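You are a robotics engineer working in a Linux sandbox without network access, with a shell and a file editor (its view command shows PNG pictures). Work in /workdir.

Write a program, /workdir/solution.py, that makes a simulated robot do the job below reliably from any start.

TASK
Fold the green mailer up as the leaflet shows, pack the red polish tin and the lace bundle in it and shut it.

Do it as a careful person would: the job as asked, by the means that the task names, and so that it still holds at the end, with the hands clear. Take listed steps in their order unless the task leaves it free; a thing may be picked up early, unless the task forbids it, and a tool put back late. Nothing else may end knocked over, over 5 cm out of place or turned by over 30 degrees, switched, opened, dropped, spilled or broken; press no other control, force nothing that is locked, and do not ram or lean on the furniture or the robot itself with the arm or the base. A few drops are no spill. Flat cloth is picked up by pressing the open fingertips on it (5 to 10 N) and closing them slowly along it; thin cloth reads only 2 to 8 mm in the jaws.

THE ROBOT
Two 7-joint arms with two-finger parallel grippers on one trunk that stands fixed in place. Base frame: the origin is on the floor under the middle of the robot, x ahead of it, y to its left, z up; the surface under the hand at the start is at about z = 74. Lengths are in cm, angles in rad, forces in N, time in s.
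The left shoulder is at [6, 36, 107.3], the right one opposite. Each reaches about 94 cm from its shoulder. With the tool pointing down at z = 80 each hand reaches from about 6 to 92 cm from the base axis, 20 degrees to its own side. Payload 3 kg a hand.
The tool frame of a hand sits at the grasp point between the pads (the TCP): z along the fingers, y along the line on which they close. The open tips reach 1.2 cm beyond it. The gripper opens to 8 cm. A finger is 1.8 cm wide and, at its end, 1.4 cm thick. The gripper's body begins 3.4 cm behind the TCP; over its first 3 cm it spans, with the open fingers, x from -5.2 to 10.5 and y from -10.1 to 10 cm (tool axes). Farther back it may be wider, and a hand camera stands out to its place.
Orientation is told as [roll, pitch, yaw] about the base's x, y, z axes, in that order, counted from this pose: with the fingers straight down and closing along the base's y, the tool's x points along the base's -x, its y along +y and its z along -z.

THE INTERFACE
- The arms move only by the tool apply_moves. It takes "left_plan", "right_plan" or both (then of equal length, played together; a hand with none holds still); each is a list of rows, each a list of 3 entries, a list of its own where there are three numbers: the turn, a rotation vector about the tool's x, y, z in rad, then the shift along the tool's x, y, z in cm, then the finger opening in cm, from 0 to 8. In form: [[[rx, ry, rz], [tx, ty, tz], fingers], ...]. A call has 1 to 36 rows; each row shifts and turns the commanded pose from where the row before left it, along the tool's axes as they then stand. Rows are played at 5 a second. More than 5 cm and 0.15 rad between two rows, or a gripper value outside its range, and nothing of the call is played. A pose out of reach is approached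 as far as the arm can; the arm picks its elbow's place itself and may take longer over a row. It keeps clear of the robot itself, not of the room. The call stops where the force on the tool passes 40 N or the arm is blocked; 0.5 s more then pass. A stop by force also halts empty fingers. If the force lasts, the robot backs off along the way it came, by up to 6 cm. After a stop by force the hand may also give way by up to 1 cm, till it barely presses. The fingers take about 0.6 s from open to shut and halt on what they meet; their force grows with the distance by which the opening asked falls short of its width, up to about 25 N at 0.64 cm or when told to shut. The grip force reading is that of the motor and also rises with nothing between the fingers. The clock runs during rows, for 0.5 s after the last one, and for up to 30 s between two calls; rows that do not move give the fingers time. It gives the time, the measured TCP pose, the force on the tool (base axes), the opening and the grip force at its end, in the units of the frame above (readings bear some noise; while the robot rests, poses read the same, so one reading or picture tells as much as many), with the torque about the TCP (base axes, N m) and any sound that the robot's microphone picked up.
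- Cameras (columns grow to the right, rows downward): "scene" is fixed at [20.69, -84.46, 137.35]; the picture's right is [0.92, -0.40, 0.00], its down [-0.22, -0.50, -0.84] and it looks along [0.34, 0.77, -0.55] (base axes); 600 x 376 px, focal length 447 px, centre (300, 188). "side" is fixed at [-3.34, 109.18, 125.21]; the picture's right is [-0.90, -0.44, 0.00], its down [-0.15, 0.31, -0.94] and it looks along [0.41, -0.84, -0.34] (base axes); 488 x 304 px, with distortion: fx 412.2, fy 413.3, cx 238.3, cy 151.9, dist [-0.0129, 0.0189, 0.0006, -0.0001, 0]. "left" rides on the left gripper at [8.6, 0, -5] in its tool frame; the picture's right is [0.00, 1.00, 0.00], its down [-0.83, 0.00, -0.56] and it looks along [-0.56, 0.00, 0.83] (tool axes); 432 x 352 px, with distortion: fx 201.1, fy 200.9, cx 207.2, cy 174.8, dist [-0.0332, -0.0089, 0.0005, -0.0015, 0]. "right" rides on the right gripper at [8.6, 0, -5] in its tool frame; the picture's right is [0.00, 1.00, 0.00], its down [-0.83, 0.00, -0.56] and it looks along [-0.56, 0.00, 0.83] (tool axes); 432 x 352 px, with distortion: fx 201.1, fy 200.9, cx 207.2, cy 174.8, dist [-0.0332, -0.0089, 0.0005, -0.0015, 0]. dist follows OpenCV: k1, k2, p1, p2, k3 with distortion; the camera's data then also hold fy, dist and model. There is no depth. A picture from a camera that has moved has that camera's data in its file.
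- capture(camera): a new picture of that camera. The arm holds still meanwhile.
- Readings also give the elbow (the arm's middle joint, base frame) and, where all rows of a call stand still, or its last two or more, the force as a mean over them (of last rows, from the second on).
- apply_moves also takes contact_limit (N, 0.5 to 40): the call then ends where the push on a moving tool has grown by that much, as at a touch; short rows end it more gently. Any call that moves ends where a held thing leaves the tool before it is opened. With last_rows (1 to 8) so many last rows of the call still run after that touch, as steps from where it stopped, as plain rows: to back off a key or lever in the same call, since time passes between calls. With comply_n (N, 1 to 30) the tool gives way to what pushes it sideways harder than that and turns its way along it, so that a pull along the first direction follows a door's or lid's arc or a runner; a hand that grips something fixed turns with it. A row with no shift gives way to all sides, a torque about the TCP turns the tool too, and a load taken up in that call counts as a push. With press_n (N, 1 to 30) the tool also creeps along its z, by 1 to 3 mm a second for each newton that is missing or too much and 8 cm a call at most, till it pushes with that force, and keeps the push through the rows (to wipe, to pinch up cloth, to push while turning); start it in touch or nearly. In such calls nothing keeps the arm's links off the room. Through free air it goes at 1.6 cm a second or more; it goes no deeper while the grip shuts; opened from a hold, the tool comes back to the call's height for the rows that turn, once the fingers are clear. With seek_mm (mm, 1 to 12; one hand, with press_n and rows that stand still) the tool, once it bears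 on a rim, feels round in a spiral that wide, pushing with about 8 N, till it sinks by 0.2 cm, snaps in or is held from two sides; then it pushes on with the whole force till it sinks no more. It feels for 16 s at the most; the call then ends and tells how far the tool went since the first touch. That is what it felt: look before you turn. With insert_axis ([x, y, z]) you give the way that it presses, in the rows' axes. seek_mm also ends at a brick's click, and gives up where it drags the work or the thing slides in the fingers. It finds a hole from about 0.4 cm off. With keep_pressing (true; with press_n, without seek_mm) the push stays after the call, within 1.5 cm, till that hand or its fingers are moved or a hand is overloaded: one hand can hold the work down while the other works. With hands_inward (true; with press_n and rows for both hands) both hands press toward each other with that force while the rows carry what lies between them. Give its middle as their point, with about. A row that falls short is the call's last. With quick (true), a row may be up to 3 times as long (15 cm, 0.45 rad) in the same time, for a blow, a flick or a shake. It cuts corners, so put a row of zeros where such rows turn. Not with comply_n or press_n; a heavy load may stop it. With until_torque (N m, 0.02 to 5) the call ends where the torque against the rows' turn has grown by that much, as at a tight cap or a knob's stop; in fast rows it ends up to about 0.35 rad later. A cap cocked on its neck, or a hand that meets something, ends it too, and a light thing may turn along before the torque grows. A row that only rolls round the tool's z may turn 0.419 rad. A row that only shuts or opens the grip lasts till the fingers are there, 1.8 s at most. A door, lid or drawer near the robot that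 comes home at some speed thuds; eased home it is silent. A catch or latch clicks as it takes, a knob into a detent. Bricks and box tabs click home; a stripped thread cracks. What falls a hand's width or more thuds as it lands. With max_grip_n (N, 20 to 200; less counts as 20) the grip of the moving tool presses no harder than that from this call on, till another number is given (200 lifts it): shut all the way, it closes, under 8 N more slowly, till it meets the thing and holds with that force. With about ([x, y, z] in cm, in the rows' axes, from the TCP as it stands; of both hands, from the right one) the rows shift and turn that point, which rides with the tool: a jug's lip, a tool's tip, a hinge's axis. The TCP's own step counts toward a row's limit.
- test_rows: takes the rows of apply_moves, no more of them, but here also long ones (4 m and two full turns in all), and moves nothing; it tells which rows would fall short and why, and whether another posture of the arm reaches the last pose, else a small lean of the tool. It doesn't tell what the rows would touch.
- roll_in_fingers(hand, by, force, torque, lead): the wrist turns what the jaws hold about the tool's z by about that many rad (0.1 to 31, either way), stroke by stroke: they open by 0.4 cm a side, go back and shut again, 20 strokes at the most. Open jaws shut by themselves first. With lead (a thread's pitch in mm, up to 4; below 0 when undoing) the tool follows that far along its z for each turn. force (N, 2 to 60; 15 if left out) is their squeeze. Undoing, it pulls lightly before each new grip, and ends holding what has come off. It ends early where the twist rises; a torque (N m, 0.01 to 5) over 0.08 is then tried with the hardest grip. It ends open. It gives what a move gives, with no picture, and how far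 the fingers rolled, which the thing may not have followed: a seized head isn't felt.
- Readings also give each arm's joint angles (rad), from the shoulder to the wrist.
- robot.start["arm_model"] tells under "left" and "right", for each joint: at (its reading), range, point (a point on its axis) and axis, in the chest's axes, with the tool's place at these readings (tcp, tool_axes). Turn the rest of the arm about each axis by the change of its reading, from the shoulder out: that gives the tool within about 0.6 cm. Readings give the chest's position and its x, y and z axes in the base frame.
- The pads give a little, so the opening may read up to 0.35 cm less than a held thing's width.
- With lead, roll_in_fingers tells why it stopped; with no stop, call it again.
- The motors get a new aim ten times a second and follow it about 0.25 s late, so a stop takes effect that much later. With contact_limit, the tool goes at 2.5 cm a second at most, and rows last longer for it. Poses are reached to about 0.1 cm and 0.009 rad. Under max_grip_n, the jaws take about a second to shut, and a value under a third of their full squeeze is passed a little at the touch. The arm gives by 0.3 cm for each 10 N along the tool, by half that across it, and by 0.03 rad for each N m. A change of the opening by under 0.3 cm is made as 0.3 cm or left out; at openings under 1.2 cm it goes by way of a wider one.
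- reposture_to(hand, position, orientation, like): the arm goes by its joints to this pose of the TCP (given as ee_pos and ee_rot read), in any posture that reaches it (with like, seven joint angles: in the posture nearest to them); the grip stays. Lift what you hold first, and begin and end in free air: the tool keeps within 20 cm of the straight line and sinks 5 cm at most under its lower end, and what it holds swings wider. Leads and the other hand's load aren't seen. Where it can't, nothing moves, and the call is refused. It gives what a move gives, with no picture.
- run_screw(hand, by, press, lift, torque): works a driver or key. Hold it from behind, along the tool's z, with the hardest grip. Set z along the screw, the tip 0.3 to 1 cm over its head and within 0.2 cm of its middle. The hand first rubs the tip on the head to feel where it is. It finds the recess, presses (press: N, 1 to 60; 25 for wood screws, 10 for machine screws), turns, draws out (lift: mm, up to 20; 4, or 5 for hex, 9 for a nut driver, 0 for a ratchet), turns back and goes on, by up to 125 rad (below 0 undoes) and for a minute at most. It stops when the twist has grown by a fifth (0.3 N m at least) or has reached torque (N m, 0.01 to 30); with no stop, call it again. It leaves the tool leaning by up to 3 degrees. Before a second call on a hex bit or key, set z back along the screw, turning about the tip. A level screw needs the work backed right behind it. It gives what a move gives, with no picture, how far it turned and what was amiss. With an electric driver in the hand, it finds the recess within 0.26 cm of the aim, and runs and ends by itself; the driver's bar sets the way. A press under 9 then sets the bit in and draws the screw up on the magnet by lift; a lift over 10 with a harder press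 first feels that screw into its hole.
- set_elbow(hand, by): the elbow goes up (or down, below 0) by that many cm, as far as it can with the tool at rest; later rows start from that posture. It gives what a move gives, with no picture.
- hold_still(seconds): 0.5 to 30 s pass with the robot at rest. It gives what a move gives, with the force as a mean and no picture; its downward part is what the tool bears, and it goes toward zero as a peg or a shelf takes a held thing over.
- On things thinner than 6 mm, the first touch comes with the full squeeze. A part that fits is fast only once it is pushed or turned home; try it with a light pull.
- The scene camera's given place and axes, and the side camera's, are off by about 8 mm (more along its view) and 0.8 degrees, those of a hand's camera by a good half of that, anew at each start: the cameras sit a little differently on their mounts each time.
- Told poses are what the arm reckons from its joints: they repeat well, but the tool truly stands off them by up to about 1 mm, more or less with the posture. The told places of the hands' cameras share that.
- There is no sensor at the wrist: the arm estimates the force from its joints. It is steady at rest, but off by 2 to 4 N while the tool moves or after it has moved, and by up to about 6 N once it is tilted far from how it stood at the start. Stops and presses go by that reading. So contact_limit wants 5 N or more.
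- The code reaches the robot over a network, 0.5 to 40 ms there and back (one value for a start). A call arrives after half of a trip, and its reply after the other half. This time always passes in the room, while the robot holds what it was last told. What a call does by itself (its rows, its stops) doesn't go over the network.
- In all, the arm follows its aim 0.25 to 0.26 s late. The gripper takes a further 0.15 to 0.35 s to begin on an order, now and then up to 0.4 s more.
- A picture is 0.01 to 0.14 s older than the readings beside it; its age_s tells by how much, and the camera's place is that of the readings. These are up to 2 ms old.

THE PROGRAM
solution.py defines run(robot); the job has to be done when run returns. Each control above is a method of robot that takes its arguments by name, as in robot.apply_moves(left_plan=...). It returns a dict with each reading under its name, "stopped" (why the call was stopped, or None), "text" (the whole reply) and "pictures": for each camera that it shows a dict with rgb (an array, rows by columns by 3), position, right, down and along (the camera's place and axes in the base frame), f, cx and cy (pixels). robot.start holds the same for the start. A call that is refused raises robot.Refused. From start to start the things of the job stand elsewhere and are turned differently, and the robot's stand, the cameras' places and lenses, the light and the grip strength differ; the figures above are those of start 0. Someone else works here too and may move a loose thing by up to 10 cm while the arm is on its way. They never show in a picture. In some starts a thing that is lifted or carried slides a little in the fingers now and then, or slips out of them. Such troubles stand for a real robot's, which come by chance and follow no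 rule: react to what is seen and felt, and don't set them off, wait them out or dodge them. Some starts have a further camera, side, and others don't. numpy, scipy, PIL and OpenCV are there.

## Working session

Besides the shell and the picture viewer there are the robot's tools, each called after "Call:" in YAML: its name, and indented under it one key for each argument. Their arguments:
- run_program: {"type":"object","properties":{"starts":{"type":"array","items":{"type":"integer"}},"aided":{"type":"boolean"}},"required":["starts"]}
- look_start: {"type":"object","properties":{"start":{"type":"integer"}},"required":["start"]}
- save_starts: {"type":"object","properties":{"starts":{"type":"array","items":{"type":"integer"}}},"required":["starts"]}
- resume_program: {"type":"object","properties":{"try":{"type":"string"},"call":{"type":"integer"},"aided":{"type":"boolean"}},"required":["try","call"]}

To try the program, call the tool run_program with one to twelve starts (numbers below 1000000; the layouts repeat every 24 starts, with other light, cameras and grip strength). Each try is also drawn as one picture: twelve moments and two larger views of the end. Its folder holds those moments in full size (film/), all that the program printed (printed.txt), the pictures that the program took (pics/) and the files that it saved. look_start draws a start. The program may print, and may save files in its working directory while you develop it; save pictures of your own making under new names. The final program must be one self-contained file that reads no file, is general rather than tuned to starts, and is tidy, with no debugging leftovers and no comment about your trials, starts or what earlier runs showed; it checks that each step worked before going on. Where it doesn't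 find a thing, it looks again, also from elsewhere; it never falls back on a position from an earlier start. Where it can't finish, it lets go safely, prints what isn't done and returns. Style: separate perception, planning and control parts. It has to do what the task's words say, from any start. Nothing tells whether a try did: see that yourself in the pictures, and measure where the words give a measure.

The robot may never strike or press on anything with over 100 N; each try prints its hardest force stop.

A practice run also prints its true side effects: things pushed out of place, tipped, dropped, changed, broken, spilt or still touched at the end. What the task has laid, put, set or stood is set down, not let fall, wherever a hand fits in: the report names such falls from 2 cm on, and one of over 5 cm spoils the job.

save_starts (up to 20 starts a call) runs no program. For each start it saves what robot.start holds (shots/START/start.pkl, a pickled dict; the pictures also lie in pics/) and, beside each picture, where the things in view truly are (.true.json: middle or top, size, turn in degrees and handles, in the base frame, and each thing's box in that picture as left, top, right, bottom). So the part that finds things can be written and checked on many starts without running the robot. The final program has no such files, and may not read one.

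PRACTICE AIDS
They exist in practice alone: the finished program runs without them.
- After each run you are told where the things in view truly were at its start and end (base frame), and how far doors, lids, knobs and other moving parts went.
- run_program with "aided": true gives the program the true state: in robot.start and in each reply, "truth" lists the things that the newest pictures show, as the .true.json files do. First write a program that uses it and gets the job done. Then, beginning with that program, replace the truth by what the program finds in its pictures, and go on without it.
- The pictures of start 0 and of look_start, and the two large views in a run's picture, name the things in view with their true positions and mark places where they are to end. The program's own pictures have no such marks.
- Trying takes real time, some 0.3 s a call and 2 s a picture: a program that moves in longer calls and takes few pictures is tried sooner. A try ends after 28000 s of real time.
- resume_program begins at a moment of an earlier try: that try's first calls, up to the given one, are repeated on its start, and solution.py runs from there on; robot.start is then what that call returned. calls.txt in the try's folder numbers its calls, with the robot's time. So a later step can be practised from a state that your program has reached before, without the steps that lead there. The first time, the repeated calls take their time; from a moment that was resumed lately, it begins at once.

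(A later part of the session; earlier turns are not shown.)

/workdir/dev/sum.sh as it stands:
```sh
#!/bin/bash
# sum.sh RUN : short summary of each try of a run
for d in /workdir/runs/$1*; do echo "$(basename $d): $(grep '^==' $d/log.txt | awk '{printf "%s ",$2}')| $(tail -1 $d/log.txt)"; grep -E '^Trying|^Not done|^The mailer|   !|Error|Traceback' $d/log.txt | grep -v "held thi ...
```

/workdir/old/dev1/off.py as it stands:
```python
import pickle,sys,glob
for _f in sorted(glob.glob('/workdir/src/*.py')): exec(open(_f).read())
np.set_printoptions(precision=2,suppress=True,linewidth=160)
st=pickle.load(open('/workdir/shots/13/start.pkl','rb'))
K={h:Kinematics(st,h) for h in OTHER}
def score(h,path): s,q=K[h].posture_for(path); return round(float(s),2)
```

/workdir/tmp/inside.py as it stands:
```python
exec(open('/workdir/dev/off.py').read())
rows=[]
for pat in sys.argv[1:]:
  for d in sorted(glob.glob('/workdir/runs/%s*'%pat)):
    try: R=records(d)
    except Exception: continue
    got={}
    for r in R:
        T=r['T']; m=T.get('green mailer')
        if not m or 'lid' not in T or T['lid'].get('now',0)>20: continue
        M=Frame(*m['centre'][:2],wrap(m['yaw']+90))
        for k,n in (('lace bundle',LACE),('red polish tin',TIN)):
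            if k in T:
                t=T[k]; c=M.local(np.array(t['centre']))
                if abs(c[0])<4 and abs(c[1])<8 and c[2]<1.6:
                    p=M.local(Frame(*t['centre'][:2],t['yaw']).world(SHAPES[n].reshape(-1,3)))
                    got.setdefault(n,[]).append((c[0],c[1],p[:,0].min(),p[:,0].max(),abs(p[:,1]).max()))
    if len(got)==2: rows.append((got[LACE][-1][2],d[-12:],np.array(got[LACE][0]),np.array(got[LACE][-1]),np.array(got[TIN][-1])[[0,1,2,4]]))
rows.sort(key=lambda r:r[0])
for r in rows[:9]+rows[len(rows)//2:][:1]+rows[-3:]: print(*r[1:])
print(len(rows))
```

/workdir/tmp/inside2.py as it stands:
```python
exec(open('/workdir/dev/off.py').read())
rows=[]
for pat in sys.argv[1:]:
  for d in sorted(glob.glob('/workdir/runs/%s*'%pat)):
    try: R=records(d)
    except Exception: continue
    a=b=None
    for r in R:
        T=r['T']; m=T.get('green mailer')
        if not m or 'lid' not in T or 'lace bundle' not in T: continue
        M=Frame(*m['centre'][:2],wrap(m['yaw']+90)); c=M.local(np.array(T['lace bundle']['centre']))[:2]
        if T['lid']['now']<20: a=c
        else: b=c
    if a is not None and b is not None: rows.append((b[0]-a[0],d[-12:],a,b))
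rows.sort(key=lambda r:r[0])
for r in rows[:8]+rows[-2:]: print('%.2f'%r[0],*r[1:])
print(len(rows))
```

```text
truly, at the start (base frame, cm): green mailer middle [36.2, 13.1, 74.1], turned -89.0 degrees; red polish tin middle [54.9, 34.0, 75.0], turned -155.0 degrees; green mailer inside top [36.6, 13.1, 74.3], turned -89.0 degrees; lace bundle middle [46.4, -27.3, 74.8], turned -149.0 degrees; green mailer right inner wall middle [36.5, -6.8, 74.1], turned to 0.0 degrees (shut 90.0, open 0.0); green mailer right back ear middle [45.1, 1.2, 74.1], turned to 0.0 degrees (shut 90.0, open 0.0); green mailer right lid wing middle [53.9, 2.4, 74.1], turned to 0.0 degrees (shut 90.0, open 0.0); green mailer right wall top middle [36.5, -3.4, 74.1], turned to 0.0 degrees (shut 90.0, open 0.0); green mailer right outer wall middle [36.4, 0.1, 74.1], turned to -0.0 degrees (shut 90.0, open 0.0); leaflet middle [72.3, -35.2, 87.3], turned -88.0 degrees; green mailer left lid wing middle [53.5, 24.4, 74.1], turned to 0.0 degrees (shut 90.0, open 0.0); green mailer left back ear middle [44.7, 25.2, 74.1], turned to 0.0 degrees (shut 90.0, open 0.0); green mailer left inner wall middle [35.9, 33.0, 74.1], turned to 0.0 degrees (shut 90.0, open 0.0); green mailer right front ear middle [27.7, 1.0, 74.1], turned to -0.0 degrees (shut 90.0, open 0.0); green mailer left wall top middle [35.9, 29.6, 74.1], turned to 0.0 degrees (shut 90.0, open 0.0); green mailer back wall middle [45.0, 13.2, 74.1], turned to -0.0 degrees (shut 90.0, open 0.0)
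truly, at the end (base frame, cm): green mailer middle [52.3, 29.1, 74.1], turned -93.0 degrees; red polish tin middle [51.1, 32.4, 75.3], turned -157.0 degrees; green mailer inside top [52.7, 29.1, 74.3], turned -93.0 degrees; lace bundle middle [52.6, 26.3, 75.1], turned -146.0 degrees; green mailer left wall top middle [52.7, 38.6, 80.5], turned to 88.0 degrees (shut 90.0, open 0.0); green mailer lid middle [52.3, 29.1, 80.2], turned to 91.5 degrees (shut 90.0, open 0.0); green mailer left lid wing middle [52.8, 37.7, 77.9], turned to 92.3 degrees (shut 90.0, open 0.0); green mailer left front ear middle [49.5, 38.8, 77.2], turned to 89.5 degrees (shut 90.0, open 0.0); green mailer left outer wall middle [52.7, 39.0, 77.3], turned to 89.6 degrees (shut 90.0, open 0.0); green mailer left inner wall middle [52.7, 38.2, 77.4], turned to 91.4 degrees (shut 90.0, open 0.0); green mailer left back ear middle [55.8, 38.5, 77.1], turned to 89.5 degrees (shut 90.0, open 0.0); green mailer front wall middle [46.6, 29.4, 77.3], turned to 89.4 degrees (shut 90.0, open 0.0); green mailer tuck flap middle [46.9, 29.3, 77.2], turned to 88.1 degrees (shut 90.0, open 0.0); green mailer back wall middle [57.9, 28.9, 77.3], turned to 90.9 degrees (shut 90.0, open 0.0); green mailer right wall top middle [51.9, 19.6, 80.5], turned to 86.5 degrees (shut 90.0, open 0.0); green mailer right lid wing middle [52.0, 20.5, 77.9], turned to 91.8 degrees (shut 90.0, open 0.0)
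truly, parts that move: green mailer right inner wall turns from 90 (shut) to 0 (open) degrees: 0 at the start, 0 to 129.8 on the way, 92.8 at the end; green mailer right back ear turns from 90 (shut) to 0 (open) degrees: 0 at the start, -53.2 to 166.8 on the way, 89.5 at the end; green mailer right lid wing turns from 90 (shut) to 0 (open) degrees: 0 at the start, 0 to 172 on the way, 91.8 at the end; green mailer right wall top turns from 90 (shut) to 0 (open) degrees: 0 at the start, -0.1 to 90.2 on the way, 86.5 at the end; green mailer right outer wall turns from 90 (shut) to 0 (open) degrees: -0 at the start, -13.6 to 90.5 on the way, 89.6 at the end; green mailer left lid wing turns from 90 (shut) to 0 (open) degrees: 0 at the start, 0 to 172 on the way, 92.3 at the end; green mailer left back ear turns from 90 (shut) to 0 (open) degrees: 0 at the start, -53.2 to 151.9 on the way, 89.5 at the end; green mailer left inner wall turns from 90 (shut) to 0 (open) degrees: 0 at the start, -0.1 to 122.7 on the way, 91.4 at the end

start 129: the program ran to its end; ended at 1057 s after 608 calls; force stops 0; side effects: none; picture: runs/102_start129/film.png
truly, at the start (base frame, cm): green mailer middle [56.8, -2.3, 74.1], turned -161.0 degrees; red polish tin middle [35.7, 28.0, 75.0], turned 171.0 degrees; green mailer inside top [56.9, -2.6, 74.3], turned -161.0 degrees; lace bundle middle [46.5, -35.4, 74.8], turned -51.0 degrees; green mailer front wall middle [53.9, 6.0, 74.1], turned to 0.0 degrees (shut 90.0, open 0.0); green mailer left front ear middle [65.3, 9.9, 74.1], turned to -0.0 degrees (shut 90.0, open 0.0); green mailer lid middle [62.5, -18.8, 74.1], turned to -0.0 degrees (shut 90.0, open 0.0); green mailer right lid wing middle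 [52.1, -22.4, 74.1], turned to 0.0 degrees (shut 90.0, open 0.0); green mailer tuck flap middle [65.2, -26.6, 74.1], turned to -0.0 degrees (shut 90.0, open 0.0); green mailer back wall middle [59.7, -10.6, 74.1], turned to -0.0 degrees (shut 90.0, open 0.0); green mailer right front ear middle [42.6, 2.0, 74.1], turned to -0.0 degrees (shut 90.0, open 0.0); green mailer right back ear middle [48.3, -14.4, 74.1], turned to 0.0 degrees (shut 90.0, open 0.0); green mailer left outer wall middle [69.1, 2.0, 74.1], turned to -0.0 degrees (shut 90.0, open 0.0); green mailer left lid wing middle [72.9, -15.2, 74.1], turned to 0.0 degrees (shut 90.0, open 0.0); green mailer left wall top middle [72.4, 3.1, 74.1], turned to 0.0 degrees (shut 90.0, open 0.0); green mailer left back ear middle [71.0, -6.5, 74.1], turned to 0.0 degrees (shut 90.0, open 0.0)
truly, at the end (base frame, cm): green mailer middle [46.3, 4.9, 74.1], turned -93.0 degrees; red polish tin middle [45.2, 8.6, 75.3], turned 169.0 degrees; green mailer inside top [46.7, 4.9, 74.3], turned -93.0 degrees; lace bundle middle [46.5, 2.1, 75.1], turned 35.0 degrees; green mailer left wall top middle [46.8, 14.4, 80.5], turned to 87.7 degrees (shut 90.0, open 0.0); green mailer left outer wall middle [46.8, 14.7, 77.3], turned to 89.6 degrees (shut 90.0, open 0.0); green mailer left front ear middle [43.6, 14.5, 77.2], turned to 89.5 degrees (shut 90.0, open 0.0); green mailer left lid wing middle [46.9, 13.4, 77.9], turned to 92.9 degrees (shut 90.0, open 0.0); green mailer left inner wall middle [46.8, 14.0, 77.4], turned to 91.7 degrees (shut 90.0, open 0.0); green mailer left back ear middle [49.9, 14.2, 77.1], turned to 89.5 degrees (shut 90.0, open 0.0)
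truly, parts that move: green mailer front wall turns from 90 (shut) to 0 (open) degrees: 0 at the start, 0 to 90.1 on the way, 89.3 at the end; green mailer left front ear turns from 90 (shut) to 0 (open) degrees: -0 at the start, -0 to 163.2 on the way, 89.5 at the end; green mailer lid turns from 90 (shut) to 0 (open) degrees: -0 at the start, -0.8 to 91.5 on the way, 91.5 at the end; green mailer right lid wing turns from 90 (shut) to 0 (open) degrees: 0 at the start, 0 to 172 on the way, 92.4 at the end; green mailer tuck flap turns from 90 (shut) to 0 (open) degrees: -0 at the start, -0 to 111.7 on the way, 88.1 at the end; green mailer back wall turns from 90 (shut) to 0 (open) degrees: -0 at the start, -0.4 to 159.4 on the way, 90.9 at the end; green mailer right front ear turns from 90 (shut) to 0 (open) degrees: -0 at the start, -1.4 to 164 on the way, 89.5 at the end; green mailer right back ear turns from 90 (shut) to 0 (open) degrees: 0 at the start, -63.5 to 160.5 on the way, 89.5 at the end

start 130: the program ran to its end; ended at 1058 s after 625 calls; force stops 1, the hardest at 40 N; side effects: none; picture: runs/102_start130/film.png
truly, at the start (base frame, cm): green mailer middle [41.2, -2.3, 74.1], turned -83.0 degrees; red polish tin middle [48.1, 31.0, 75.0], turned -94.0 degrees; green mailer inside top [41.6, -2.3, 74.3], turned -83.0 degrees; lace bundle middle [47.3, -33.5, 74.8], turned 84.0 degrees; green mailer right inner wall middle [43.6, -22.1, 74.1], turned to 0.0 degrees (shut 90.0, open 0.0); green mailer right wall top middle [43.2, -18.7, 74.1], turned to 0.0 degrees (shut 90.0, open 0.0); leaflet middle [69.7, -42.1, 87.3], turned -92.0 degrees; green mailer right outer wall middle [42.8, -15.2, 74.1], turned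 to -0.0 degrees (shut 90.0, open 0.0); green mailer left lid wing middle [57.1, 10.8, 74.1], turned to 0.0 degrees (shut 90.0, open 0.0); green mailer right back ear middle [51.3, -13.2, 74.1], turned to 0.0 degrees (shut 90.0, open 0.0); green mailer left back ear middle [48.2, 10.6, 74.1], turned to 0.0 degrees (shut 90.0, open 0.0); green mailer right front ear middle [34.1, -15.3, 74.1], turned to -0.0 degrees (shut 90.0, open 0.0); green mailer left inner wall middle [38.7, 17.4, 74.1], turned to 0.0 degrees (shut 90.0, open 0.0); green mailer right lid wing middle [59.9, -11.1, 74.1], turned to 0.0 degrees (shut 90.0, open 0.0); green mailer left wall top middle [39.1, 14.0, 74.1], turned to 0.0 degrees (shut 90.0, open 0.0); green mailer left outer wall middle [39.5, 10.6, 74.1], turned to -0.0 degrees (shut 90.0, open 0.0)
truly, at the end (base frame, cm): green mailer middle [52.7, 19.8, 74.1], turned -88.0 degrees; red polish tin middle [51.1, 23.1, 75.3], turned -91.0 degrees; green mailer inside top [53.1, 19.8, 74.3], turned -88.0 degrees; lace bundle middle [53.1, 16.9, 75.1], turned 39.0 degrees; green mailer left wall top middle [52.3, 29.3, 80.5], turned to 87.0 degrees (shut 90.0, open 0.0); green mailer left front ear middle [49.2, 29.2, 77.2], turned to 89.5 degrees (shut 90.0, open 0.0); green mailer left lid wing middle [52.5, 28.4, 77.9], turned to 92.2 degrees (shut 90.0, open 0.0); green mailer left outer wall middle [52.3, 29.7, 77.3], turned to 89.6 degrees (shut 90.0, open 0.0); green mailer left inner wall middle [52.4, 28.9, 77.4], turned to 92.3 degrees (shut 90.0, open 0.0); green mailer left back ear middle [55.4, 29.4, 77.1], turned to 89.5 degrees (shut 90.0, open 0.0); green mailer lid middle [52.8, 19.8, 80.2], turned to 91.5 degrees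 (shut 90.0, open 0.0); leaflet middle [69.7, -42.1, 87.3], turned -92.0 degrees; green mailer front wall middle [47.0, 19.6, 77.3], turned to 89.5 degrees (shut 90.0, open 0.0); green mailer tuck flap middle [47.3, 19.6, 77.2], turned to 88.1 degrees (shut 90.0, open 0.0); green mailer back wall middle [58.3, 20.0, 77.3], turned to 90.9 degrees (shut 90.0, open 0.0); green mailer right wall top middle [53.1, 10.3, 80.5], turned to 86.7 degrees (shut 90.0, open 0.0)
truly, parts that move: green mailer right inner wall turns from 90 (shut) to 0 (open) degrees: 0 at the start, 0 to 132.2 on the way, 92.6 at the end; green mailer right wall top turns from 90 (shut) to 0 (open) degrees: 0 at the start, -0.2 to 90.5 on the way, 86.7 at the end; green mailer right outer wall turns from 90 (shut) to 0 (open) degrees: -0 at the start, -3.8 to 90.5 on the way, 89.6 at the end; green mailer left lid wing turns from 90 (shut) to 0 (open) degrees: 0 at the start, 0 to 172 on the way, 92.2 at the end; green mailer right back ear turns from 90 (shut) to 0 (open) degrees: 0 at the start, -54.5 to 162.7 on the way, 89.5 at the end; green mailer left back ear turns from 90 (shut) to 0 (open) degrees: 0 at the start, -54.5 to 149.7 on the way, 89.5 at the end; green mailer right front ear turns from 90 (shut) to 0 (open) degrees: -0 at the start, -0 to 163 on the way, 89.5 at the end; green mailer left inner wall turns from 90 (shut) to 0 (open) degrees: 0 at the start, 0 to 124 on the way, 92.3 at the end

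start 131: the program ran to its end; ended at 1119 s after 634 calls; force stops 0; side effects: none; picture: runs/102_start131/film.png
truly, at the start (base frame, cm): green mailer middle [62.7, 10.0, 74.1], turned 175.0 degrees; red polish tin middle [46.9, 38.6, 75.0], turned -107.0 degrees; green mailer inside top [62.7, 9.6, 74.3], turned 175.0 degrees; lace bundle middle [63.5, -34.2, 74.8], turned 172.0 degrees; leaflet middle [86.5, -22.2, 87.3], turned -96.0 degrees; green mailer tuck flap middle [60.5, -15.7, 74.1], turned to -0.0 degrees (shut 90.0, open 0.0); green mailer left lid wing middle [72.2, -8.4, 74.1], turned to 0.0 degrees (shut 90.0, open 0.0); green mailer lid middle [61.2, -7.4, 74.1], turned to -0.0 degrees (shut 90.0, open 0.0); green mailer front wall middle [63.5, 18.7, 74.1], turned to 0.0 degrees (shut 90.0, open 0.0); green mailer right front ear middle [51.5, 19.6, 74.1], turned to -0.0 degrees (shut 90.0, open 0.0); green mailer right lid wing middle [50.2, -6.5, 74.1], turned to 0.0 degrees (shut 90.0, open 0.0); green mailer back wall middle [61.9, 1.2, 74.1], turned to -0.0 degrees (shut 90.0, open 0.0); green mailer left back ear middle [73.9, 0.3, 74.1], turned to 0.0 degrees (shut 90.0, open 0.0); green mailer left front ear middle [75.4, 17.6, 74.1], turned to -0.0 degrees (shut 90.0, open 0.0); green mailer right outer wall middle [49.8, 11.1, 74.1], turned to -0.0 degrees (shut 90.0, open 0.0); green mailer right back ear middle [50.0, 2.4, 74.1], turned to 0.0 degrees (shut 90.0, open 0.0)
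truly, at the end (base frame, cm): green mailer middle [49.5, 8.0, 74.1], turned -93.0 degrees; red polish tin middle [48.3, 11.4, 75.3], turned -109.0 degrees; green mailer inside top [49.9, 8.0, 74.3], turned -93.0 degrees; lace bundle middle [49.7, 5.3, 75.1], turned -149.0 degrees; green mailer left wall top middle [50.0, 17.6, 80.5], turned to 88.0 degrees (shut 90.0, open 0.0); green mailer left outer wall middle [50.0, 17.9, 77.3], turned to 89.6 degrees (shut 90.0, open 0.0); green mailer left front ear middle [46.8, 17.7, 77.2], turned to 89.5 degrees (shut 90.0, open 0.0); green mailer left lid wing middle [50.1, 16.6, 77.9], turned to 92.2 degrees (shut 90.0, open 0.0); green mailer left inner wall middle [50.0, 17.2, 77.4], turned to 91.4 degrees (shut 90.0, open 0.0); green mailer left back ear middle [53.1, 17.4, 77.1], turned to 89.5 degrees (shut 90.0, open 0.0)
truly, parts that move: green mailer tuck flap turns from 90 (shut) to 0 (open) degrees: -0 at the start, -0 to 109.5 on the way, 88.3 at the end; green mailer left lid wing turns from 90 (shut) to 0 (open) degrees: 0 at the start, 0 to 172 on the way, 92.2 at the end; green mailer lid turns from 90 (shut) to 0 (open) degrees: -0 at the start, -0.6 to 91.5 on the way, 91.3 at the end; green mailer front wall turns from 90 (shut) to 0 (open) degrees: 0 at the start, 0 to 90.1 on the way, 89.3 at the end; green mailer right front ear turns from 90 (shut) to 0 (open) degrees: -0 at the start, -1.4 to 160.4 on the way, 89.5 at the end; green mailer right lid wing turns from 90 (shut) to 0 (open) degrees: 0 at the start, 0 to 172 on the way, 94 at the end; green mailer back wall turns from 90 (shut) to 0 (open) degrees: -0 at the start, -0.4 to 156.8 on the way, 91.1 at the end; green mailer left back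 ear turns from 90 (shut) to 0 (open) degrees: 0 at the start, -54.9 to 153.6 on the way, 89.5 at the end

start 132: the program ran to its end; ended at 1074 s after 631 calls; force stops 1, the hardest at 40 N; side effects: none; picture: runs/102_start132/film.png
truly, at the start (base frame, cm): green mailer middle [40.9, -5.8, 74.1], turned -123.0 degrees; red polish tin middle [49.5, 28.5, 75.0], turned -140.0 degrees; green mailer inside top [41.3, -6.0, 74.3], turned -123.0 degrees; lace bundle middle [40.7, -33.5, 74.8], turned 159.0 degrees; green mailer left inner wall middle [51.8, 10.9, 74.1], turned to 0.0 degrees (shut 90.0, open 0.0); green mailer left wall top middle [49.9, 8.0, 74.1], turned to 0.0 degrees (shut 90.0, open 0.0); green mailer left outer wall middle [48.0, 5.1, 74.1], turned to -0.0 degrees (shut 90.0, open 0.0); green mailer right lid wing middle [49.6, -24.6, 74.1], turned to 0.0 degrees (shut 90.0, open 0.0); green mailer left front ear middle [40.2, 8.9, 74.1], turned to -0.0 degrees (shut 90.0, open 0.0); green mailer left back ear middle [54.7, -0.5, 74.1], turned to 0.0 degrees (shut 90.0, open 0.0); green mailer right back ear middle [41.7, -20.6, 74.1], turned to 0.0 degrees (shut 90.0, open 0.0); green mailer lid middle [55.6, -15.3, 74.1], turned to -0.0 degrees (shut 90.0, open 0.0); green mailer tuck flap middle [62.5, -19.8, 74.1], turned to -0.0 degrees (shut 90.0, open 0.0); green mailer back wall middle [48.3, -10.6, 74.1], turned to -0.0 degrees (shut 90.0, open 0.0); green mailer right outer wall middle [33.9, -16.7, 74.1], turned to -0.0 degrees (shut 90.0, open 0.0); green mailer right wall top middle [32.0, -19.7, 74.1], turned to 0.0 degrees (shut 90.0, open 0.0)
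truly, at the end (base frame, cm): green mailer middle [52.8, 17.0, 74.1], turned -92.0 degrees; red polish tin middle [51.3, 20.8, 75.3], turned 173.0 degrees; green mailer inside top [53.2, 17.0, 74.3], turned -92.0 degrees; lace bundle middle [53.1, 14.3, 75.1], turned 34.0 degrees; green mailer left wall top middle [53.3, 26.5, 80.5], turned to 87.5 degrees (shut 90.0, open 0.0); green mailer left front ear middle [50.1, 26.7, 77.2], turned to 89.5 degrees (shut 90.0, open 0.0); green mailer left outer wall middle [53.3, 26.9, 77.3], turned to 89.6 degrees (shut 90.0, open 0.0); green mailer left lid wing middle [53.3, 25.6, 77.9], turned to 92.4 degrees (shut 90.0, open 0.0); green mailer left inner wall middle [53.2, 26.2, 77.4], turned to 91.8 degrees (shut 90.0, open 0.0); green mailer left back ear middle [56.3, 26.4, 77.1], turned to 89.5 degrees (shut 90.0, open 0.0); green mailer lid middle [52.9, 17.0, 80.2], turned to 91.2 degrees (shut 90.0, open 0.0); green mailer front wall middle [47.2, 17.3, 77.3], turned to 89.2 degrees (shut 90.0, open 0.0); green mailer tuck flap middle [47.5, 17.3, 77.2], turned to 88.3 degrees (shut 90.0, open 0.0); green mailer back wall middle [58.4, 16.8, 77.3], turned to 91.2 degrees (shut 90.0, open 0.0)
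truly, parts that move: green mailer left inner wall turns from 90 (shut) to 0 (open) degrees: 0 at the start, 0 to 122.7 on the way, 91.8 at the end; green mailer left wall top turns from 90 (shut) to 0 (open) degrees: 0 at the start, 0 to 90.5 on the way, 87.5 at the end; green mailer left outer wall turns from 90 (shut) to 0 (open) degrees: -0 at the start, -0.6 to 90.5 on the way, 89.6 at the end; green mailer right lid wing turns from 90 (shut) to 0 (open) degrees: 0 at the start, 0 to 172 on the way, 91.7 at the end; green mailer left front ear turns from 90 (shut) to 0 (open) degrees: -0 at the start, -1.8 to 157.1 on the way, 89.5 at the end; green mailer left back ear turns from 90 (shut) to 0 (open) degrees: 0 at the start, -62.8 to 152.5 on the way, 89.5 at the end; green mailer right back ear turns from 90 (shut) to 0 (open) degrees: 0 at the start, -62.8 to 165.3 on the way, 89.5 at the end; green mailer lid turns from 90 (shut) to 0 (open) degrees: -0 at the start, -0.6 to 91.3 on the way, 91.2 at the end

start 133: the program ran to its end; ended at 980 s after 586 calls; force stops 0; side effects: none; picture: runs/102_start133/film.png
truly, at the start (base frame, cm): green mailer middle [51.3, 9.3, 74.1], turned -83.0 degrees; red polish tin middle [58.0, 37.8, 75.0], turned -47.0 degrees; green mailer inside top [51.7, 9.4, 74.3], turned -83.0 degrees; lace bundle middle [46.5, -24.9, 74.8], turned -71.0 degrees; green mailer left inner wall middle [48.8, 29.1, 74.1], turned to 0.0 degrees (shut 90.0, open 0.0); green mailer left wall top middle [49.2, 25.7, 74.1], turned to 0.0 degrees (shut 90.0, open 0.0); green mailer left outer wall middle [49.7, 22.2, 74.1], turned to -0.0 degrees (shut 90.0, open 0.0); green mailer left front ear middle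 [41.2, 20.2, 74.1], turned to -0.0 degrees (shut 90.0, open 0.0); green mailer left back ear middle [58.4, 22.3, 74.1], turned to 0.0 degrees (shut 90.0, open 0.0); green mailer right lid wing middle [70.0, 0.5, 74.1], turned to 0.0 degrees (shut 90.0, open 0.0); green mailer right back ear middle [61.3, -1.5, 74.1], turned to 0.0 degrees (shut 90.0, open 0.0); leaflet middle [84.8, -32.5, 87.3], turned -77.0 degrees; green mailer left lid wing middle [67.3, 22.4, 74.1], turned to 0.0 degrees (shut 90.0, open 0.0); green mailer right inner wall middle [53.7, -10.4, 74.1], turned to 0.0 degrees (shut 90.0, open 0.0); green mailer right wall top middle [53.3, -7.0, 74.1], turned to 0.0 degrees (shut 90.0, open 0.0); green mailer right outer wall middle [52.8, -3.6, 74.1], turned to -0.0 degrees (shut 90.0, open 0.0)
truly, at the end (base frame, cm): green mailer middle [46.4, 5.4, 74.1], turned -92.0 degrees; red polish tin middle [44.9, 8.9, 75.3], turned -93.0 degrees; green mailer inside top [46.8, 5.4, 74.3], turned -92.0 degrees; lace bundle middle [46.5, 2.9, 75.1], turned -146.0 degrees; green mailer left wall top middle [46.7, 14.9, 80.5], turned to 87.2 degrees (shut 90.0, open 0.0); green mailer left outer wall middle [46.7, 15.2, 77.3], turned to 89.6 degrees (shut 90.0, open 0.0); green mailer left front ear middle [43.5, 15.0, 77.2], turned to 89.5 degrees (shut 90.0, open 0.0); green mailer left lid wing middle [46.8, 14.0, 77.9], turned to 92.7 degrees (shut 90.0, open 0.0); green mailer left inner wall middle [46.7, 14.5, 77.4], turned to 92.1 degrees (shut 90.0, open 0.0); green mailer left back ear middle [49.8, 14.8, 77.1], turned to 89.5 degrees (shut 90.0, open 0.0)
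truly, parts that move: green mailer left inner wall turns from 90 (shut) to 0 (open) degrees: 0 at the start, -0.1 to 122.8 on the way, 92.1 at the end; green mailer left wall top turns from 90 (shut) to 0 (open) degrees: 0 at the start, -0.1 to 90 on the way, 87.2 at the end; green mailer left outer wall turns from 90 (shut) to 0 (open) degrees: -0 at the start, -1.5 to 90.5 on the way, 89.6 at the end; green mailer left front ear turns from 90 (shut) to 0 (open) degrees: -0 at the start, -0 to 160.3 on the way, 89.5 at the end; green mailer left back ear turns from 90 (shut) to 0 (open) degrees: 0 at the start, -62.2 to 152.2 on the way, 89.5 at the end; green mailer right lid wing turns from 90 (shut) to 0 (open) degrees: 0 at the start, 0 to 172 on the way, 91.7 at the end; green mailer right back ear turns from 90 (shut) to 0 (open) degrees: 0 at the start, -62.2 to 163.5 on the way, 89.5 at the end; green mailer left lid wing turns from 90 (shut) to 0 (open) degrees: 0 at the start, 0 to 172 on the way, 92.7 at the end
```

```bash
cd /workdir && dev/sum.sh 102 && python3 tmp/inside.py 102 && python3 tmp/inside2.py 102; rm -rf bak/src_k; cp -r src bak/src_k
```

```text
102_start122: 0 53 160 180 218 260 317 361 409 452 491 520 533 559 581 | end 583 t1011 peak3
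    The mailer is folded, packed and shut.
102_start123: 0 50 132 155 193 235 304 348 383 427 466 495 512 542 563 | end 565 t981 peak2
    The mailer is folded, packed and shut.
102_start124: 0 55 140 163 201 241 308 352 402 444 486 511 524 550 574 | end 576 t997 peak2
    The mailer is folded, packed and shut.
102_start125: 0 49 174 210 302 322 362 404 460 504 568 611 653 680 697 723 744 766 | end 790 t1299 peak23
    Trying to break the back crease: the right hand does not hold the right inner wall.
    Trying to break the back crease: the right hand does not hold the right inner wall.
    Trying to press the lid home: it did not hold.
    The mailer is folded, packed and shut.
102_start126: 0 55 165 188 227 269 337 381 447 489 531 562 577 603 626 | end 628 t1044 peak3
    The mailer is folded, packed and shut.
102_start127: 0 51 134 154 192 234 303 347 396 463 504 531 546 572 594 | end 596 t1021 peak2
    The mailer is folded, packed and shut.
102_start128: 0 51 159 180 215 257 341 385 423 474 516 545 558 586 608 | end 610 t1033 peak2
       ! 128  4 (left hand):  at 40 N 
    The mailer is folded, packed and shut.
102_start129: 0 50 167 187 226 268 337 381 430 473 512 539 556 584 606 | end 608 t1057 peak2
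    The mailer is folded, packed and shut.
102_start130: 0 48 155 177 218 260 352 396 443 488 530 561 574 600 623 | end 625 t1058 peak2
       ! 127  7 (left hand):  at 40 N 
    The mailer is folded, packed and shut.
102_start131: 0 50 170 193 230 272 356 400 447 499 541 568 583 611 632 | end 634 t1119 peak2
    The mailer is folded, packed and shut.
102_start132: 0 52 204 224 262 302 361 405 454 497 539 566 581 607 629 | end 631 t1074 peak1
       ! 140 left hand out of reach, approached as far as the arm can
       ! 142 left hand out of reach, approached as far as the arm can
       ! 148 left hand out of reach, approached as far as the arm can
       ! 150 left hand out of reach, approached as far as the arm can
       ! 152 left hand out of reach, approached as far as the arm can
       ! 174  15 (left hand):  at 40 N 
    The mailer is folded, packed and shut.
102_start133: 0 50 154 177 216 258 329 373 409 450 492 519 536 562 584 | end 586 t980 peak4
    The mailer is folded, packed and shut.
102_start125 [ 0.06 -2.83 -4.55  4.66  6.37] [ 0.04 -2.7  -4.53  4.61  6.31] [-1.59  3.62 -4.27  6.34]
102_start133 [ 0.39 -2.57 -4.18  4.96  6.17] [ 0.39 -2.59 -4.22  5.    6.13] [-1.41  3.25 -4.11  5.97]
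102_start130 [ 0.45 -2.81 -4.07  4.98  6.48] [ 0.4  -2.92 -4.17  4.97  6.52] [-1.39  3.25 -4.09  5.96]
102_start131 [ 0.58 -2.69 -3.99  5.14  6.29] [ 0.54 -2.68 -4.11  5.19  6.15] [-1.17  3.14 -3.87  5.86]
102_start123 [ 0.44 -2.58 -4.09  4.96  6.25] [ 0.49 -2.56 -4.08  5.05  6.16] [-1.06  3.25 -3.77  5.95]
102_start126 [ 0.48 -2.68 -4.13  5.09  6.22] [ 0.54 -2.68 -4.07  5.15  6.21] [-1.17  3.24 -3.88  5.95]
102_start127 [ 0.5  -2.48 -4.02  5.03  6.15] [ 0.43 -2.48 -4.05  4.91  6.21] [-1.47  3.23 -4.16  5.95]
102_start129 [ 0.48 -2.68 -4.    4.96  6.41] [ 0.45 -2.78 -4.03  4.93  6.51] [-1.28  3.44 -3.97  6.16]
102_start122 [ 0.52 -2.42 -4.05  5.08  6.02] [ 0.55 -2.45 -4.02  5.11  6.05] [-1.45  3.13 -4.14  5.85]
102_start127 [ 0.5  -2.48 -4.02  5.03  6.15] [ 0.43 -2.48 -4.05  4.91  6.21] [-1.47  3.23 -4.16  5.95]
102_start124 [ 0.61 -2.72 -3.92  5.13  6.39] [ 0.51 -2.72 -4.02  5.03  6.39] [-1.19  3.14 -3.91  5.83]
102_start132 [ 0.58 -2.69 -3.95  5.1   6.36] [ 0.54 -2.68 -3.98  5.07  6.34] [-1.59  3.52 -4.3   6.23]
102_start128 [ 0.5  -2.82 -4.06  5.07  6.42] [ 0.64 -2.67 -3.93  5.21  6.27] [-1.17  3.14 -3.88  5.85]
12
-0.24 102_start125 [ 0.04 -2.7 ] [-0.2  -2.81]
-0.20 102_start133 [ 0.39 -2.59] [ 0.19 -2.49]
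-0.20 102_start131 [ 0.54 -2.68] [ 0.34 -2.69]
-0.19 102_start128 [ 0.64 -2.67] [ 0.45 -2.78]
-0.17 102_start123 [ 0.49 -2.56] [ 0.32 -2.7 ]
-0.15 102_start124 [ 0.51 -2.72] [ 0.35 -2.82]
-0.15 102_start132 [ 0.54 -2.68] [ 0.39 -2.69]
-0.11 102_start126 [ 0.54 -2.68] [ 0.44 -2.58]
-0.09 102_start122 [ 0.55 -2.45] [ 0.46 -2.56]
-0.05 102_start127 [ 0.43 -2.48] [ 0.38 -2.39]
12
```

```bash
cd /workdir && sed -n '/^== 72/,$p' runs/102_start125/log.txt | cut -c1-260; tail -75 runs/102_start125/detail.txt | cut -c1-230
```

```text
== 723 shut the lid t1211 peak4
  730 see 0.02,-0.16,0.4 w0.02  |  | (47.1,5.1,-3) 
  744 see 0.04,-0.19,-0.4 w0.00 lid-5 | lid=91 tf=88 bw=91 | (46.6,5.0,-2) 
== 744 press the lid home t1249 peak20
  766 see 0.03,-0.16,-0.4 w0.00 lid-5 |  | (46.6,5.0,-3) 
Trying to press the lid home: it did not hold.
== 766 press the lid home t1272 peak25
  788 see 0.09,-0.16,-0.4 w0.00 lid-5 |  | (46.4,5.4,-2) 
The mailer is folded, packed and shut.
end 790 t1299 peak23
702 fly:1445/look  box0.1,-0.1,-1  
705 fly:1445/take L*(-5.1,9.6,12.3)F[-2  1  2]/3.54  box0.1,0.1,-0  
706 take:1589/hold_side L*(-5.1,9.6,9.4)F[-1  1  3]/3.54  box0.1,0.1,-0  
707 take:1590/hold_side L*(-2.9,9.7,4.9)F[-3 -1  2]/3.54  box0.1,0.1,-0  
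708 pinch:1382/take L*(-2.8,9.7,4.9)F[-3  0  2]/0.96  box0.1,0.2,0  
709 fly:1445/look L(-2.8,9.7,4.9)F[-2 -1 -1]/0.96  box0.1,0.2,-0  
712 park:1424/fly L(-3.0,9.7,4.9)F[-2 -1  1]/0.96  box-0.1,0.2,0  
713 reposture:1450/fly L(-3.0,9.7,4.9)F[-1  0  1]/0.96  box-0.1,0.2,0  
714 fly:1445/fold_wing L(-3.0,9.7,4.9)F[-3 -1  2]/0.96  box-0.1,0.2,-0  
715 fold_wing:2061/<module> L(-3.0,9.7,5.0)F[-3  0  2]/0.96 R*(9.5,-13.8,12.9)F[0 5 0]/0.00  box-0.1,0.2,0  
716 fold_wing:2063/<module> L(-3.0,9.7,4.9)F[-2  3  2]/0.96 R*(5.5,-9.4,12.9)F[2 1 0]/3.77 rlw=77 lid=2 box-0.0,0.3,0  
717 fold_wing:2064/<module> L(-3.0,9.7,4.9)F[-1  1  0]/0.96 R*(5.6,-6.9,12.9)F[-1  2  0]/0.62 rlw=172 lid=-0 box0.0,0.3,0  
718 fold_wing:2065/<module> L(-3.0,9.7,4.9)F[-1  0  2]/0.96 R*(5.5,-9.3,12.9)F[0 6 0]/3.82 rlw=92 box-0.1,0.2,0  
719 fold_wing:2066/<module> L(-3.0,9.7,4.9)F[-2  2  1]/0.96 R*(7.9,-14.5,14.5)F[-1  5  0]/3.82  box-0.1,0.2,0  
720 rise:1416/fly L(-3.0,9.7,4.9)F[-2  0  2]/0.96  box-0.1,0.2,0  
721 fly:1445/look L(-3.0,9.7,4.9)F[0 1 1]/0.96  box-0.1,0.2,0  
724 park:1424/release L(-3.0,9.7,5.0)F[-1  0  2]/0.96  box-0.1,0.2,0  
725 release:1578/let_go L*(-5.0,9.7,8.9)F[-3  0  2]/2.96 lwt=88 box-0.1,0.2,0  
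726 rise:1416/park  box-0.1,0.2,0  
727 park:1424/release  box-0.0,0.2,-0  
728 fly:1445/look  box-0.1,0.2,0  
731 fly:1445/shut_lid  box-0.0,0.1,-1  
732 shut_lid:2075/<module> L*(7.9,0.1,23.1)F[-2 -2  3]/4.71  box-0.0,0.2,-0  
733 shut_lid:2078/<module> L*(1.1,0.1,14.7)F[2 0 2]/6.97 tf=92 lid=21 bw=91 box-0.0,0.1,-1  
734 shut_lid:2078/<module> L*(-1.9,0.1,8.5)F[0 3 4]/6.92 lid=72 tf=104 box0.0,0.1,0  
735 shut_lid:2079/<module> L*(-2.7,0.1,7.8)F[-2  3  6]/7.98 lid=89 tf=90 box-0.2,0.1,0  
736 bear_down:1407/feel_lid L*(-2.8,0.1,7.7)F[4 0 7]/8.01 lid=91 tf=89 box-0.3,0.1,-0  
737 bear_down:1407/feel_lid L*(-2.8,0.1,7.7)F[4 4 8]/8.01  box-0.3,0.1,-0  
738 bear_down:1407/feel_lid L*(-2.8,0.1,7.6)F[ 3  7 12]/8.01  box-0.3,0.0,-0  
739 bear_down:1407/feel_lid L*(-2.8,0.1,7.6)F[ 3  8 17]/8.01  box-0.3,0.0,-0  
740 feel_lid:2096/shut_lid L*(-3.1,-0.1,8.4)F[-1  0 -4]/8.01  box-0.5,-0.0,-0  
741 rise:1416/fly  box-0.5,-0.0,-0  
742 fly:1445/look  box-0.5,-0.0,-0  
745 fly:1445/press_lid  box-0.0,0.2,0  
746 press_lid:2087/<module> L*(-7.7,0.1,9.9)F[-2  0 -2]/8.01  box-0.0,0.2,0  
747 press_lid:2089/<module> L*(-7.7,0.2,8.9)F[1 1 1]/8.01  box-0.0,0.2,0  
748 bear_down:1407/feel_lid L*(-7.8,-0.0,8.8)F[1 1 0]/8.01  box-0.0,0.2,0  
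749 bear_down:1407/feel_lid L*(-7.8,-0.0,8.5)F[ 3  2 -1]/8.01  box-0.0,0.2,0  
750 bear_down:1407/feel_lid L*(-7.8,-0.0,8.4)F[2 0 0]/8.01  box-0.0,0.2,0  
751 bear_down:1407/feel_lid L*(-7.9,0.1,8.2)F[1 1 0]/8.01  box-0.0,0.2,0  
752 bear_down:1407/feel_lid L*(-7.8,-0.0,8.1)F[3 1 1]/8.01  box-0.0,0.2,0  
753 bear_down:1407/feel_lid L*(-7.9,0.0,7.9)F[2 1 0]/8.01  box-0.0,0.2,0  
754 bear_down:1407/feel_lid L*(-7.8,-0.0,7.7)F[3 1 1]/8.01  box-0.0,0.2,0  
755 bear_down:1407/feel_lid L*(-7.9,0.0,7.5)F[1 3 3]/8.01  box0.0,0.1,0  
756 bear_down:1407/feel_lid L*(-7.9,0.0,7.4)F[2 3 4]/8.01  box-0.1,0.1,0  
757 bear_down:1407/feel_lid L*(-7.9,0.0,7.4)F[1 3 8]/7.98  box-0.1,0.1,0  
758 bear_down:1407/feel_lid L*(-7.9,0.0,7.4)F[ 1  3 14]/7.98  box-0.1,0.1,0  
759 bear_down:1407/feel_lid L*(-7.9,0.0,7.4)F[ 1  4 16]/7.98  box-0.1,0.1,0  
760 bear_down:1407/feel_lid L*(-7.9,0.0,7.4)F[ 1  6 22]/7.98  box-0.1,0.1,0  
761 bear_down:1407/feel_lid L*(-7.8,0.0,7.4)F[ 0  4 25]/7.93  box-0.1,0.1,0  
762 feel_lid:2096/press_lid L*(-7.9,0.1,7.9)F[ 2  1 -1]/8.01  box-0.1,0.2,0  
763 rise:1416/fly  box-0.1,0.2,0  
764 fly:1445/look  box-0.1,0.2,0  
767 fly:1445/press_lid  box-0.0,0.1,0  
768 press_lid:2087/<module> L*(-7.7,0.2,9.9)F[0 0 1]/8.01  box-0.0,0.2,0  
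769 press_lid:2089/<module> L*(-7.7,0.2,8.9)F[ 2  1 -1]/8.01  box-0.0,0.2,0  
770 bear_down:1407/feel_lid L*(-7.8,-0.1,8.7)F[3 1 0]/8.01  box-0.0,0.1,0  
771 bear_down:1407/feel_lid L*(-7.9,0.1,8.5)F[ 3  1 -1]/8.01  box-0.0,0.1,0  
772 bear_down:1407/feel_lid L*(-7.8,-0.0,8.3)F[ 1  1 -1]/8.01  box-0.0,0.1,0  
773 bear_down:1407/feel_lid L*(-7.8,-0.0,8.2)F[3 3 0]/8.01  box-0.0,0.1,0  
774 bear_down:1407/feel_lid L*(-7.9,-0.0,8.0)F[0 2 1]/8.01  box-0.0,0.1,0  
775 bear_down:1407/feel_lid L*(-7.8,-0.0,7.8)F[0 3 0]/8.01  box-0.0,0.1,0  
776 bear_down:1407/feel_lid L*(-7.8,0.0,7.6)F[2 1 0]/8.01  box-0.0,0.1,0  
777 bear_down:1407/feel_lid L*(-7.8,-0.0,7.5)F[2 1 1]/7.98  box-0.0,0.1,0  
778 bear_down:1407/feel_lid L*(-7.8,-0.0,7.4)F[0 2 4]/7.98  box-0.0,0.1,0  
779 bear_down:1407/feel_lid L*(-7.8,-0.1,7.4)F[1 2 8]/8.01  box-0.0,0.1,0  
780 bear_down:1407/feel_lid L*(-7.9,-0.0,7.4)F[ 1 -2 11]/8.01  box-0.0,0.1,0  
781 bear_down:1407/feel_lid L*(-7.9,-0.0,7.4)F[ 3 -2 15]/8.01  box-0.0,0.1,0  
782 bear_down:1407/feel_lid L*(-7.9,-0.0,7.4)F[ 6 -3 20]/8.01  box-0.0,0.1,0  
783 bear_down:1407/feel_lid L*(-7.9,-0.1,7.4)F[ 5 -6 20]/8.01  box-0.0,0.1,0  
784 feel_lid:2096/press_lid L*(-8.0,0.4,7.8)F[ 1  0 -2]/8.01  box-0.2,0.5,0  
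785 rise:1416/fly  box-0.2,0.5,0  
786 fly:1445/look  box-0.2,0.5,0  
789 park:1424/release  box-0.1,0.2,1  
790 park:1424/release  box-0.1,0.2,1  
```

```bash
cd /workdir && cat src/e_fold.py | sed -n '225,285p'; cat src/g_hands.py
```

```text
        return [self.pinch(0.2, deg, wall, ridge) for wall, deg, ridge in (
            (0, 92, 15), (0, 80, 12), (15, 82, 8), (30, 86, 6), (45, 91, 5), (60, 97, 4), (75, 104, 4), (87, 112, 4)
        ) if wall >= min(begin, 87)]

    def scoop(self, begin):
        """The open fingers lift the outer wall from an angle, its inner wall being folded over already."""
        path = [self.cut.far(arc(5.4, deg), 38) for deg in np.linspace(np.clip(begin - 12, 14, 60), 85, 8)]
        return [path[0].backed(5.0)] + path

    def path(self):
        return self.hook + self.close + self.crease + self.lift(0) + self.bend + self.straddle + self.roll


def flap_grip(box, lid, deg):
    """The left hand's pinch on the end of the tuck flap, from the side."""
    cut = Section(box, (BASE_X, 7.4, RIM), (1, 0, 0), (0, 0, 1), (0, -1, 0))
    return cut.pinch(polar(polar((0, 0), LID, 90 + lid), 4.4, 90 + lid + deg), 90 + lid + deg, pitch=-76.0)


def wing_fold(box, side):
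    """Pushes a wing in from behind, straddles wing and lid, and squeezes the wing flat on the lid."""
    cut, pitch = Section(box, (BASE_X, WING_Y * side, 12.6), (1, 0, 0), (0, side, 0), (0, 0, 1)), 15.0
    push = [cut.near((3.0, 4.0), 40, 0.0, pitch)] + [
        cut.near(skin(radius, deg, (-give, 0.0)), roll, 0.0, pitch) for deg, radius, give, roll in (
            (0, 4.0, 0.0, 40), (20, 3.8, 0.3, 40), (40, 3.4, 0.5, 35), (60, 2.8, 0.4, 22), (78, 2.3, 0.2, 8))]
    touch = skin(2.3, 80)
    straddle = [cut.near(touch, 6, min(opening, 5.0), pitch) for opening in np.arange(0.5, 6.1, 0.5)
                ] + [cut.span(touch, (2.0, -1.0), pitch), cut.span(skin(2.5, 88), (0.9, -1.4), pitch)]
    squeeze = [cut.span(skin(radius, deg), (0.2, up), pitch) for deg, radius, up in (
        (100, 2.7, -1.6), (115, 2.9, -2.0), (130, 3.1, -2.5), (145, 3.2, -2.9), (160, 3.2, -3.1))
    ] + [cut.far((AXIS, -3.2), 0, opening, TIP, pitch) for opening in (0.9, 0.5)]
    return push, straddle, squeeze


def lid_section(box):
    return Section(box, (BASE_X, 0.0, RIM), (1, 0, 0), (0, 0, 1), (0, 1, 0))


def lid_felt(box, pose):
    """The angle of the lid on which the outer finger of a hand rests."""
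    out, up = lid_section(box).felt(pose, 8.0)
    return 90.0 - bearing((-out, up - AXIS))


def lid_tuck(box, begin=0.0):
    """One finger steers the flap behind the front wall while the other brings the lid down from an angle."""
    cut = lid_section(box)

    def pads(lid, flap, on_flap, on_lid, gap):
        lid = max(lid, min(begin, 54.0))
        return cut.span(skin(on_flap, lid + flap, polar((0, 0), LID, 90 + lid)), skin(LID - on_lid, lid, gap=gap))

    steer = [pads(*row) for row in (
        (0, 45, 4.0, -0.3, 1.0), (0, 56, 4.0, 0.0, 1.0), (8, 70, 4.1, 1.4, 0.7), (16, 82, 4.2, 3.2, 0.4),
        (26, 91, 4.2, 5.2, 0.2), (38, 101, 4.2, 6.5, 0.0), (47, 111, 4.2, 6.5, 0.0), (55, 120, 4.2, 6.5, 0.0),
        (62, 119, 4.0, 6.5, 0.0), (68, 112, 3.6, 6.5, 0.0), (72, 106, 2.95, 6.5, 0.0), (76, 101, 2.2, 6.5, 0.0))]
    lower = [cut.far(skin(4.5, 76), -7, opening) for opening in (7.3, 8.0, 8.0)
             ] + [cut.far(skin(4.5, lid), roll) for lid, roll in ((79, -4), (83, -2), (87, 0), (90, 0))]
    return [steer[0].backed(4.0)] + steer, lower


# ============================================================================= control: hands

class Hands:
    """Moves the two hands through poses in the base frame."""

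    STIFFNESS = 28.0    # N for each cm that a hand is sent into what it touches

    def __init__(self, robot):
        self.robot, self.state = robot, robot.start
        self.arm = {hand: Kinematics(robot.start, hand) for hand in OTHER}
        self.aim = {hand: self.measured(hand) for hand in OTHER}
        self.rest_force = {hand: np.zeros(3) for hand in OTHER}
        self.bearing = {hand: 0.0 for hand in OTHER}
        self.clicked = False

    def measured(self, hand):
        rot = Rotation.from_euler("xyz", self.state[hand + "_ee_rot"]).as_matrix() @ TOOL_DOWN
        return Pose(self.state[hand + "_ee_pos"], rot, np.clip(self.opening(hand), 0.0, 8.0))

    def opening(self, hand):
        return self.state[hand + "_opening"]

    def joints(self, hand):
        return np.array(self.state[hand + "_joint angles"])

    def force(self, hand):
        return np.array(self.state[hand + "_ft_force"]) - self.rest_force[hand]

    def tare(self, hand):
        self.rest_force[hand] = np.array(self.state[hand + "_ft_force"])

    def row(self, hand, pose):
        here, self.aim[hand] = self.aim[hand], pose
        return [rotvec(here.rot.T @ pose.rot).tolist(), (here.rot.T @ (pose.p - here.p)).tolist(), pose.opening]

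    def play(self, hand, path, step=3.0, turn=7.0, despite_loss=True, **options):
        """Plays a pose or a list of poses. Tells why it stopped early, if it did."""
        poses = dense(self.aim[hand], path if isinstance(path, list) else [path], step, turn)
        other, jolts = OTHER[hand], 0
        while poses:
            size = int(np.ceil(len(poses) / np.ceil(len(poses) / 36)))
            rows = [self.row(hand, pose) for pose in poses[:size]]
            self.state = self.robot.apply_moves(**{hand + "_plan": rows}, **options)
            self.clicked |= "click" in self.state["text"]
            why = self.state["stopped"] or next((key for key in self.state if "out of reach" in key), None)
            if why:
                size = min(size, int(re.search(r"row (\d+)|$", why).group(1) or size))
                self.aim[hand] = self.measured(hand).opened(poses[size - 1].opening)
                if f"({other} hand)" in why:            # the work has slipped under the hand that holds it down
                    self.aim[other], jolts = self.measured(other).opened(self.aim[other].opening), jolts + 1
                    if jolts > 2 or not self.bearing[other]:
                        return why
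                    self.press(other, 0.7 * self.bearing[other])
                elif not (despite_loss and "held thing left" in why):      # a panel may well spring off the pads
                    return why
                poses = poses[:size] + dense(self.aim[hand], poses[size - 1:], step, turn)
            poses = poses[size:]
        return None

    def move(self, hand, path, step=3.0, turn=7.0, **options):
        """Like play, but a stop is a failure."""
        why = self.play(hand, path, step, turn, **options)
        require(not why, f"the {hand} hand was stopped: {why}")

    def set_fingers(self, hand, opening, **options):
        self.move(hand, [self.aim[hand].opened(opening)] * 4, **options)

    def pinch(self, hand, pose, what):
        """Shuts the fingers at this pose and checks that they hold card."""
        self.move(hand, [pose.opened(1.5)] * 3 + [pose] * 4, 1.0)
        self.check_hold(hand, what)

    def check_hold(self, hand, what):
        require(0.15 < self.opening(hand) < 1.25, f"the {hand} hand does not hold the {what}")

    def press(self, hand, newtons, travel=1.2):
        """Sends the hand down (or up) until it bears on the work with this force."""
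        floor, self.bearing[hand] = self.aim[hand].p[2] - travel, newtons
        for _ in range(8):
            missing, room = newtons - self.force(hand)[2], self.aim[hand].p[2] - floor
            if abs(missing) < 2.5 or room < 0.05:
                break
            self.move(hand, self.aim[hand].raised(-min(room, np.clip(missing / self.STIFFNESS, -0.6, 0.6))), 0.15)

    def bear_down(self, hand, pose, newtons, until_click=False):
        """Presses straight down from a pose, steering against the arm's sideways give unless the work resists that."""
        outward = toward(bearing(pose.p - self.arm[hand].shoulder))
        for _ in range(14):
            force, here, aim = self.force(hand), self.measured(hand), self.aim[hand]
            if force[2] > newtons - 2.0 or (until_click and self.clicked):
                break
            sink = min(0.18, (newtons - force[2]) / self.STIFFNESS + 0.03)
            relief = (force - np.clip(force, -5.0, 5.0)) / (2.0 * self.STIFFNESS)
            shift = (pose.p - here.p + relief) * (1, 1, 0) - (0, 0, sink) - 0.35 * sink * (force[2] > 3.0) * outward
            if self.play(hand, Pose(aim.p + shift, pose.rot @ here.rot.T @ aim.rot, aim.opening), 0.15):
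                break

    def rise(self, hand):
        """Up until the whole hand is overhead, as far as the arm reaches."""
        self.bearing[hand] = 0.0
        for _ in range(3):
            if self.aim[hand].hull()[:, 2].min() > OVERHEAD - 0.3:
                break
            why = self.play(hand, self.arm[hand].way_up(self.aim[hand]), 4.5)
            if not why or self.aim[hand].hull()[:, 2].min() > TABLE + 20.0:
                break
            self.play(hand, self.arm[hand].eased(self.aim[hand]))

    def park(self, hand):
        """Takes a hand up and out to its own side."""
        self.rise(hand)
        self.play(hand, self.arm[hand].parked(self.aim[hand]), 4.5)

    def fly(self, hand, path, further=None, afresh=False):
        """Goes overhead to over the start of a path, in a posture that suits it and, if possible, a further path.

        The arm keeps its posture if that will do, unless it is to take the best one afresh.
        """
        arm = self.arm[hand]
        if further and arm.posture_for(path + further)[0] > 0.0:
            path = path + further
        descent = arm.way_up(path[0])[::-1]
        self.rise(hand)
        way = [pose.over(OVERHEAD) for pose in dense(self.aim[hand], descent[:1], 8.0, 20.0)]
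        direct, _ = arm.follow(self.joints(hand), way + dense(descent[0], descent + path, 8.0, 20.0))
        if direct < 0.45 or afresh:
            score, posture = arm.posture_for(path)
            require(max(score, direct) >= 0.0, f"the {hand} hand cannot reach its work")
            if score > (0.0 if afresh else direct + 0.1) or direct < 0.0:
                self.park(hand)
                self.reposture(hand, arm.parked(path[0]), posture)
                way = []
        self.move(hand, way + descent, 4.5, 8.0)

    def reposture(self, hand, pose, posture):
        angles = Rotation.from_matrix(pose.rot @ TOOL_DOWN.T).as_euler("xyz")
        try:
            self.state = self.robot.reposture_to(hand=hand, position=pose.p.tolist(),
                                                 orientation=angles.tolist(), like=posture.tolist())
        except self.robot.Refused as refusal:
            raise Failure(f"the {hand} arm cannot change its posture: {refusal}") from None
        self.aim[hand] = self.measured(hand).opened(self.aim[hand].opening)
```

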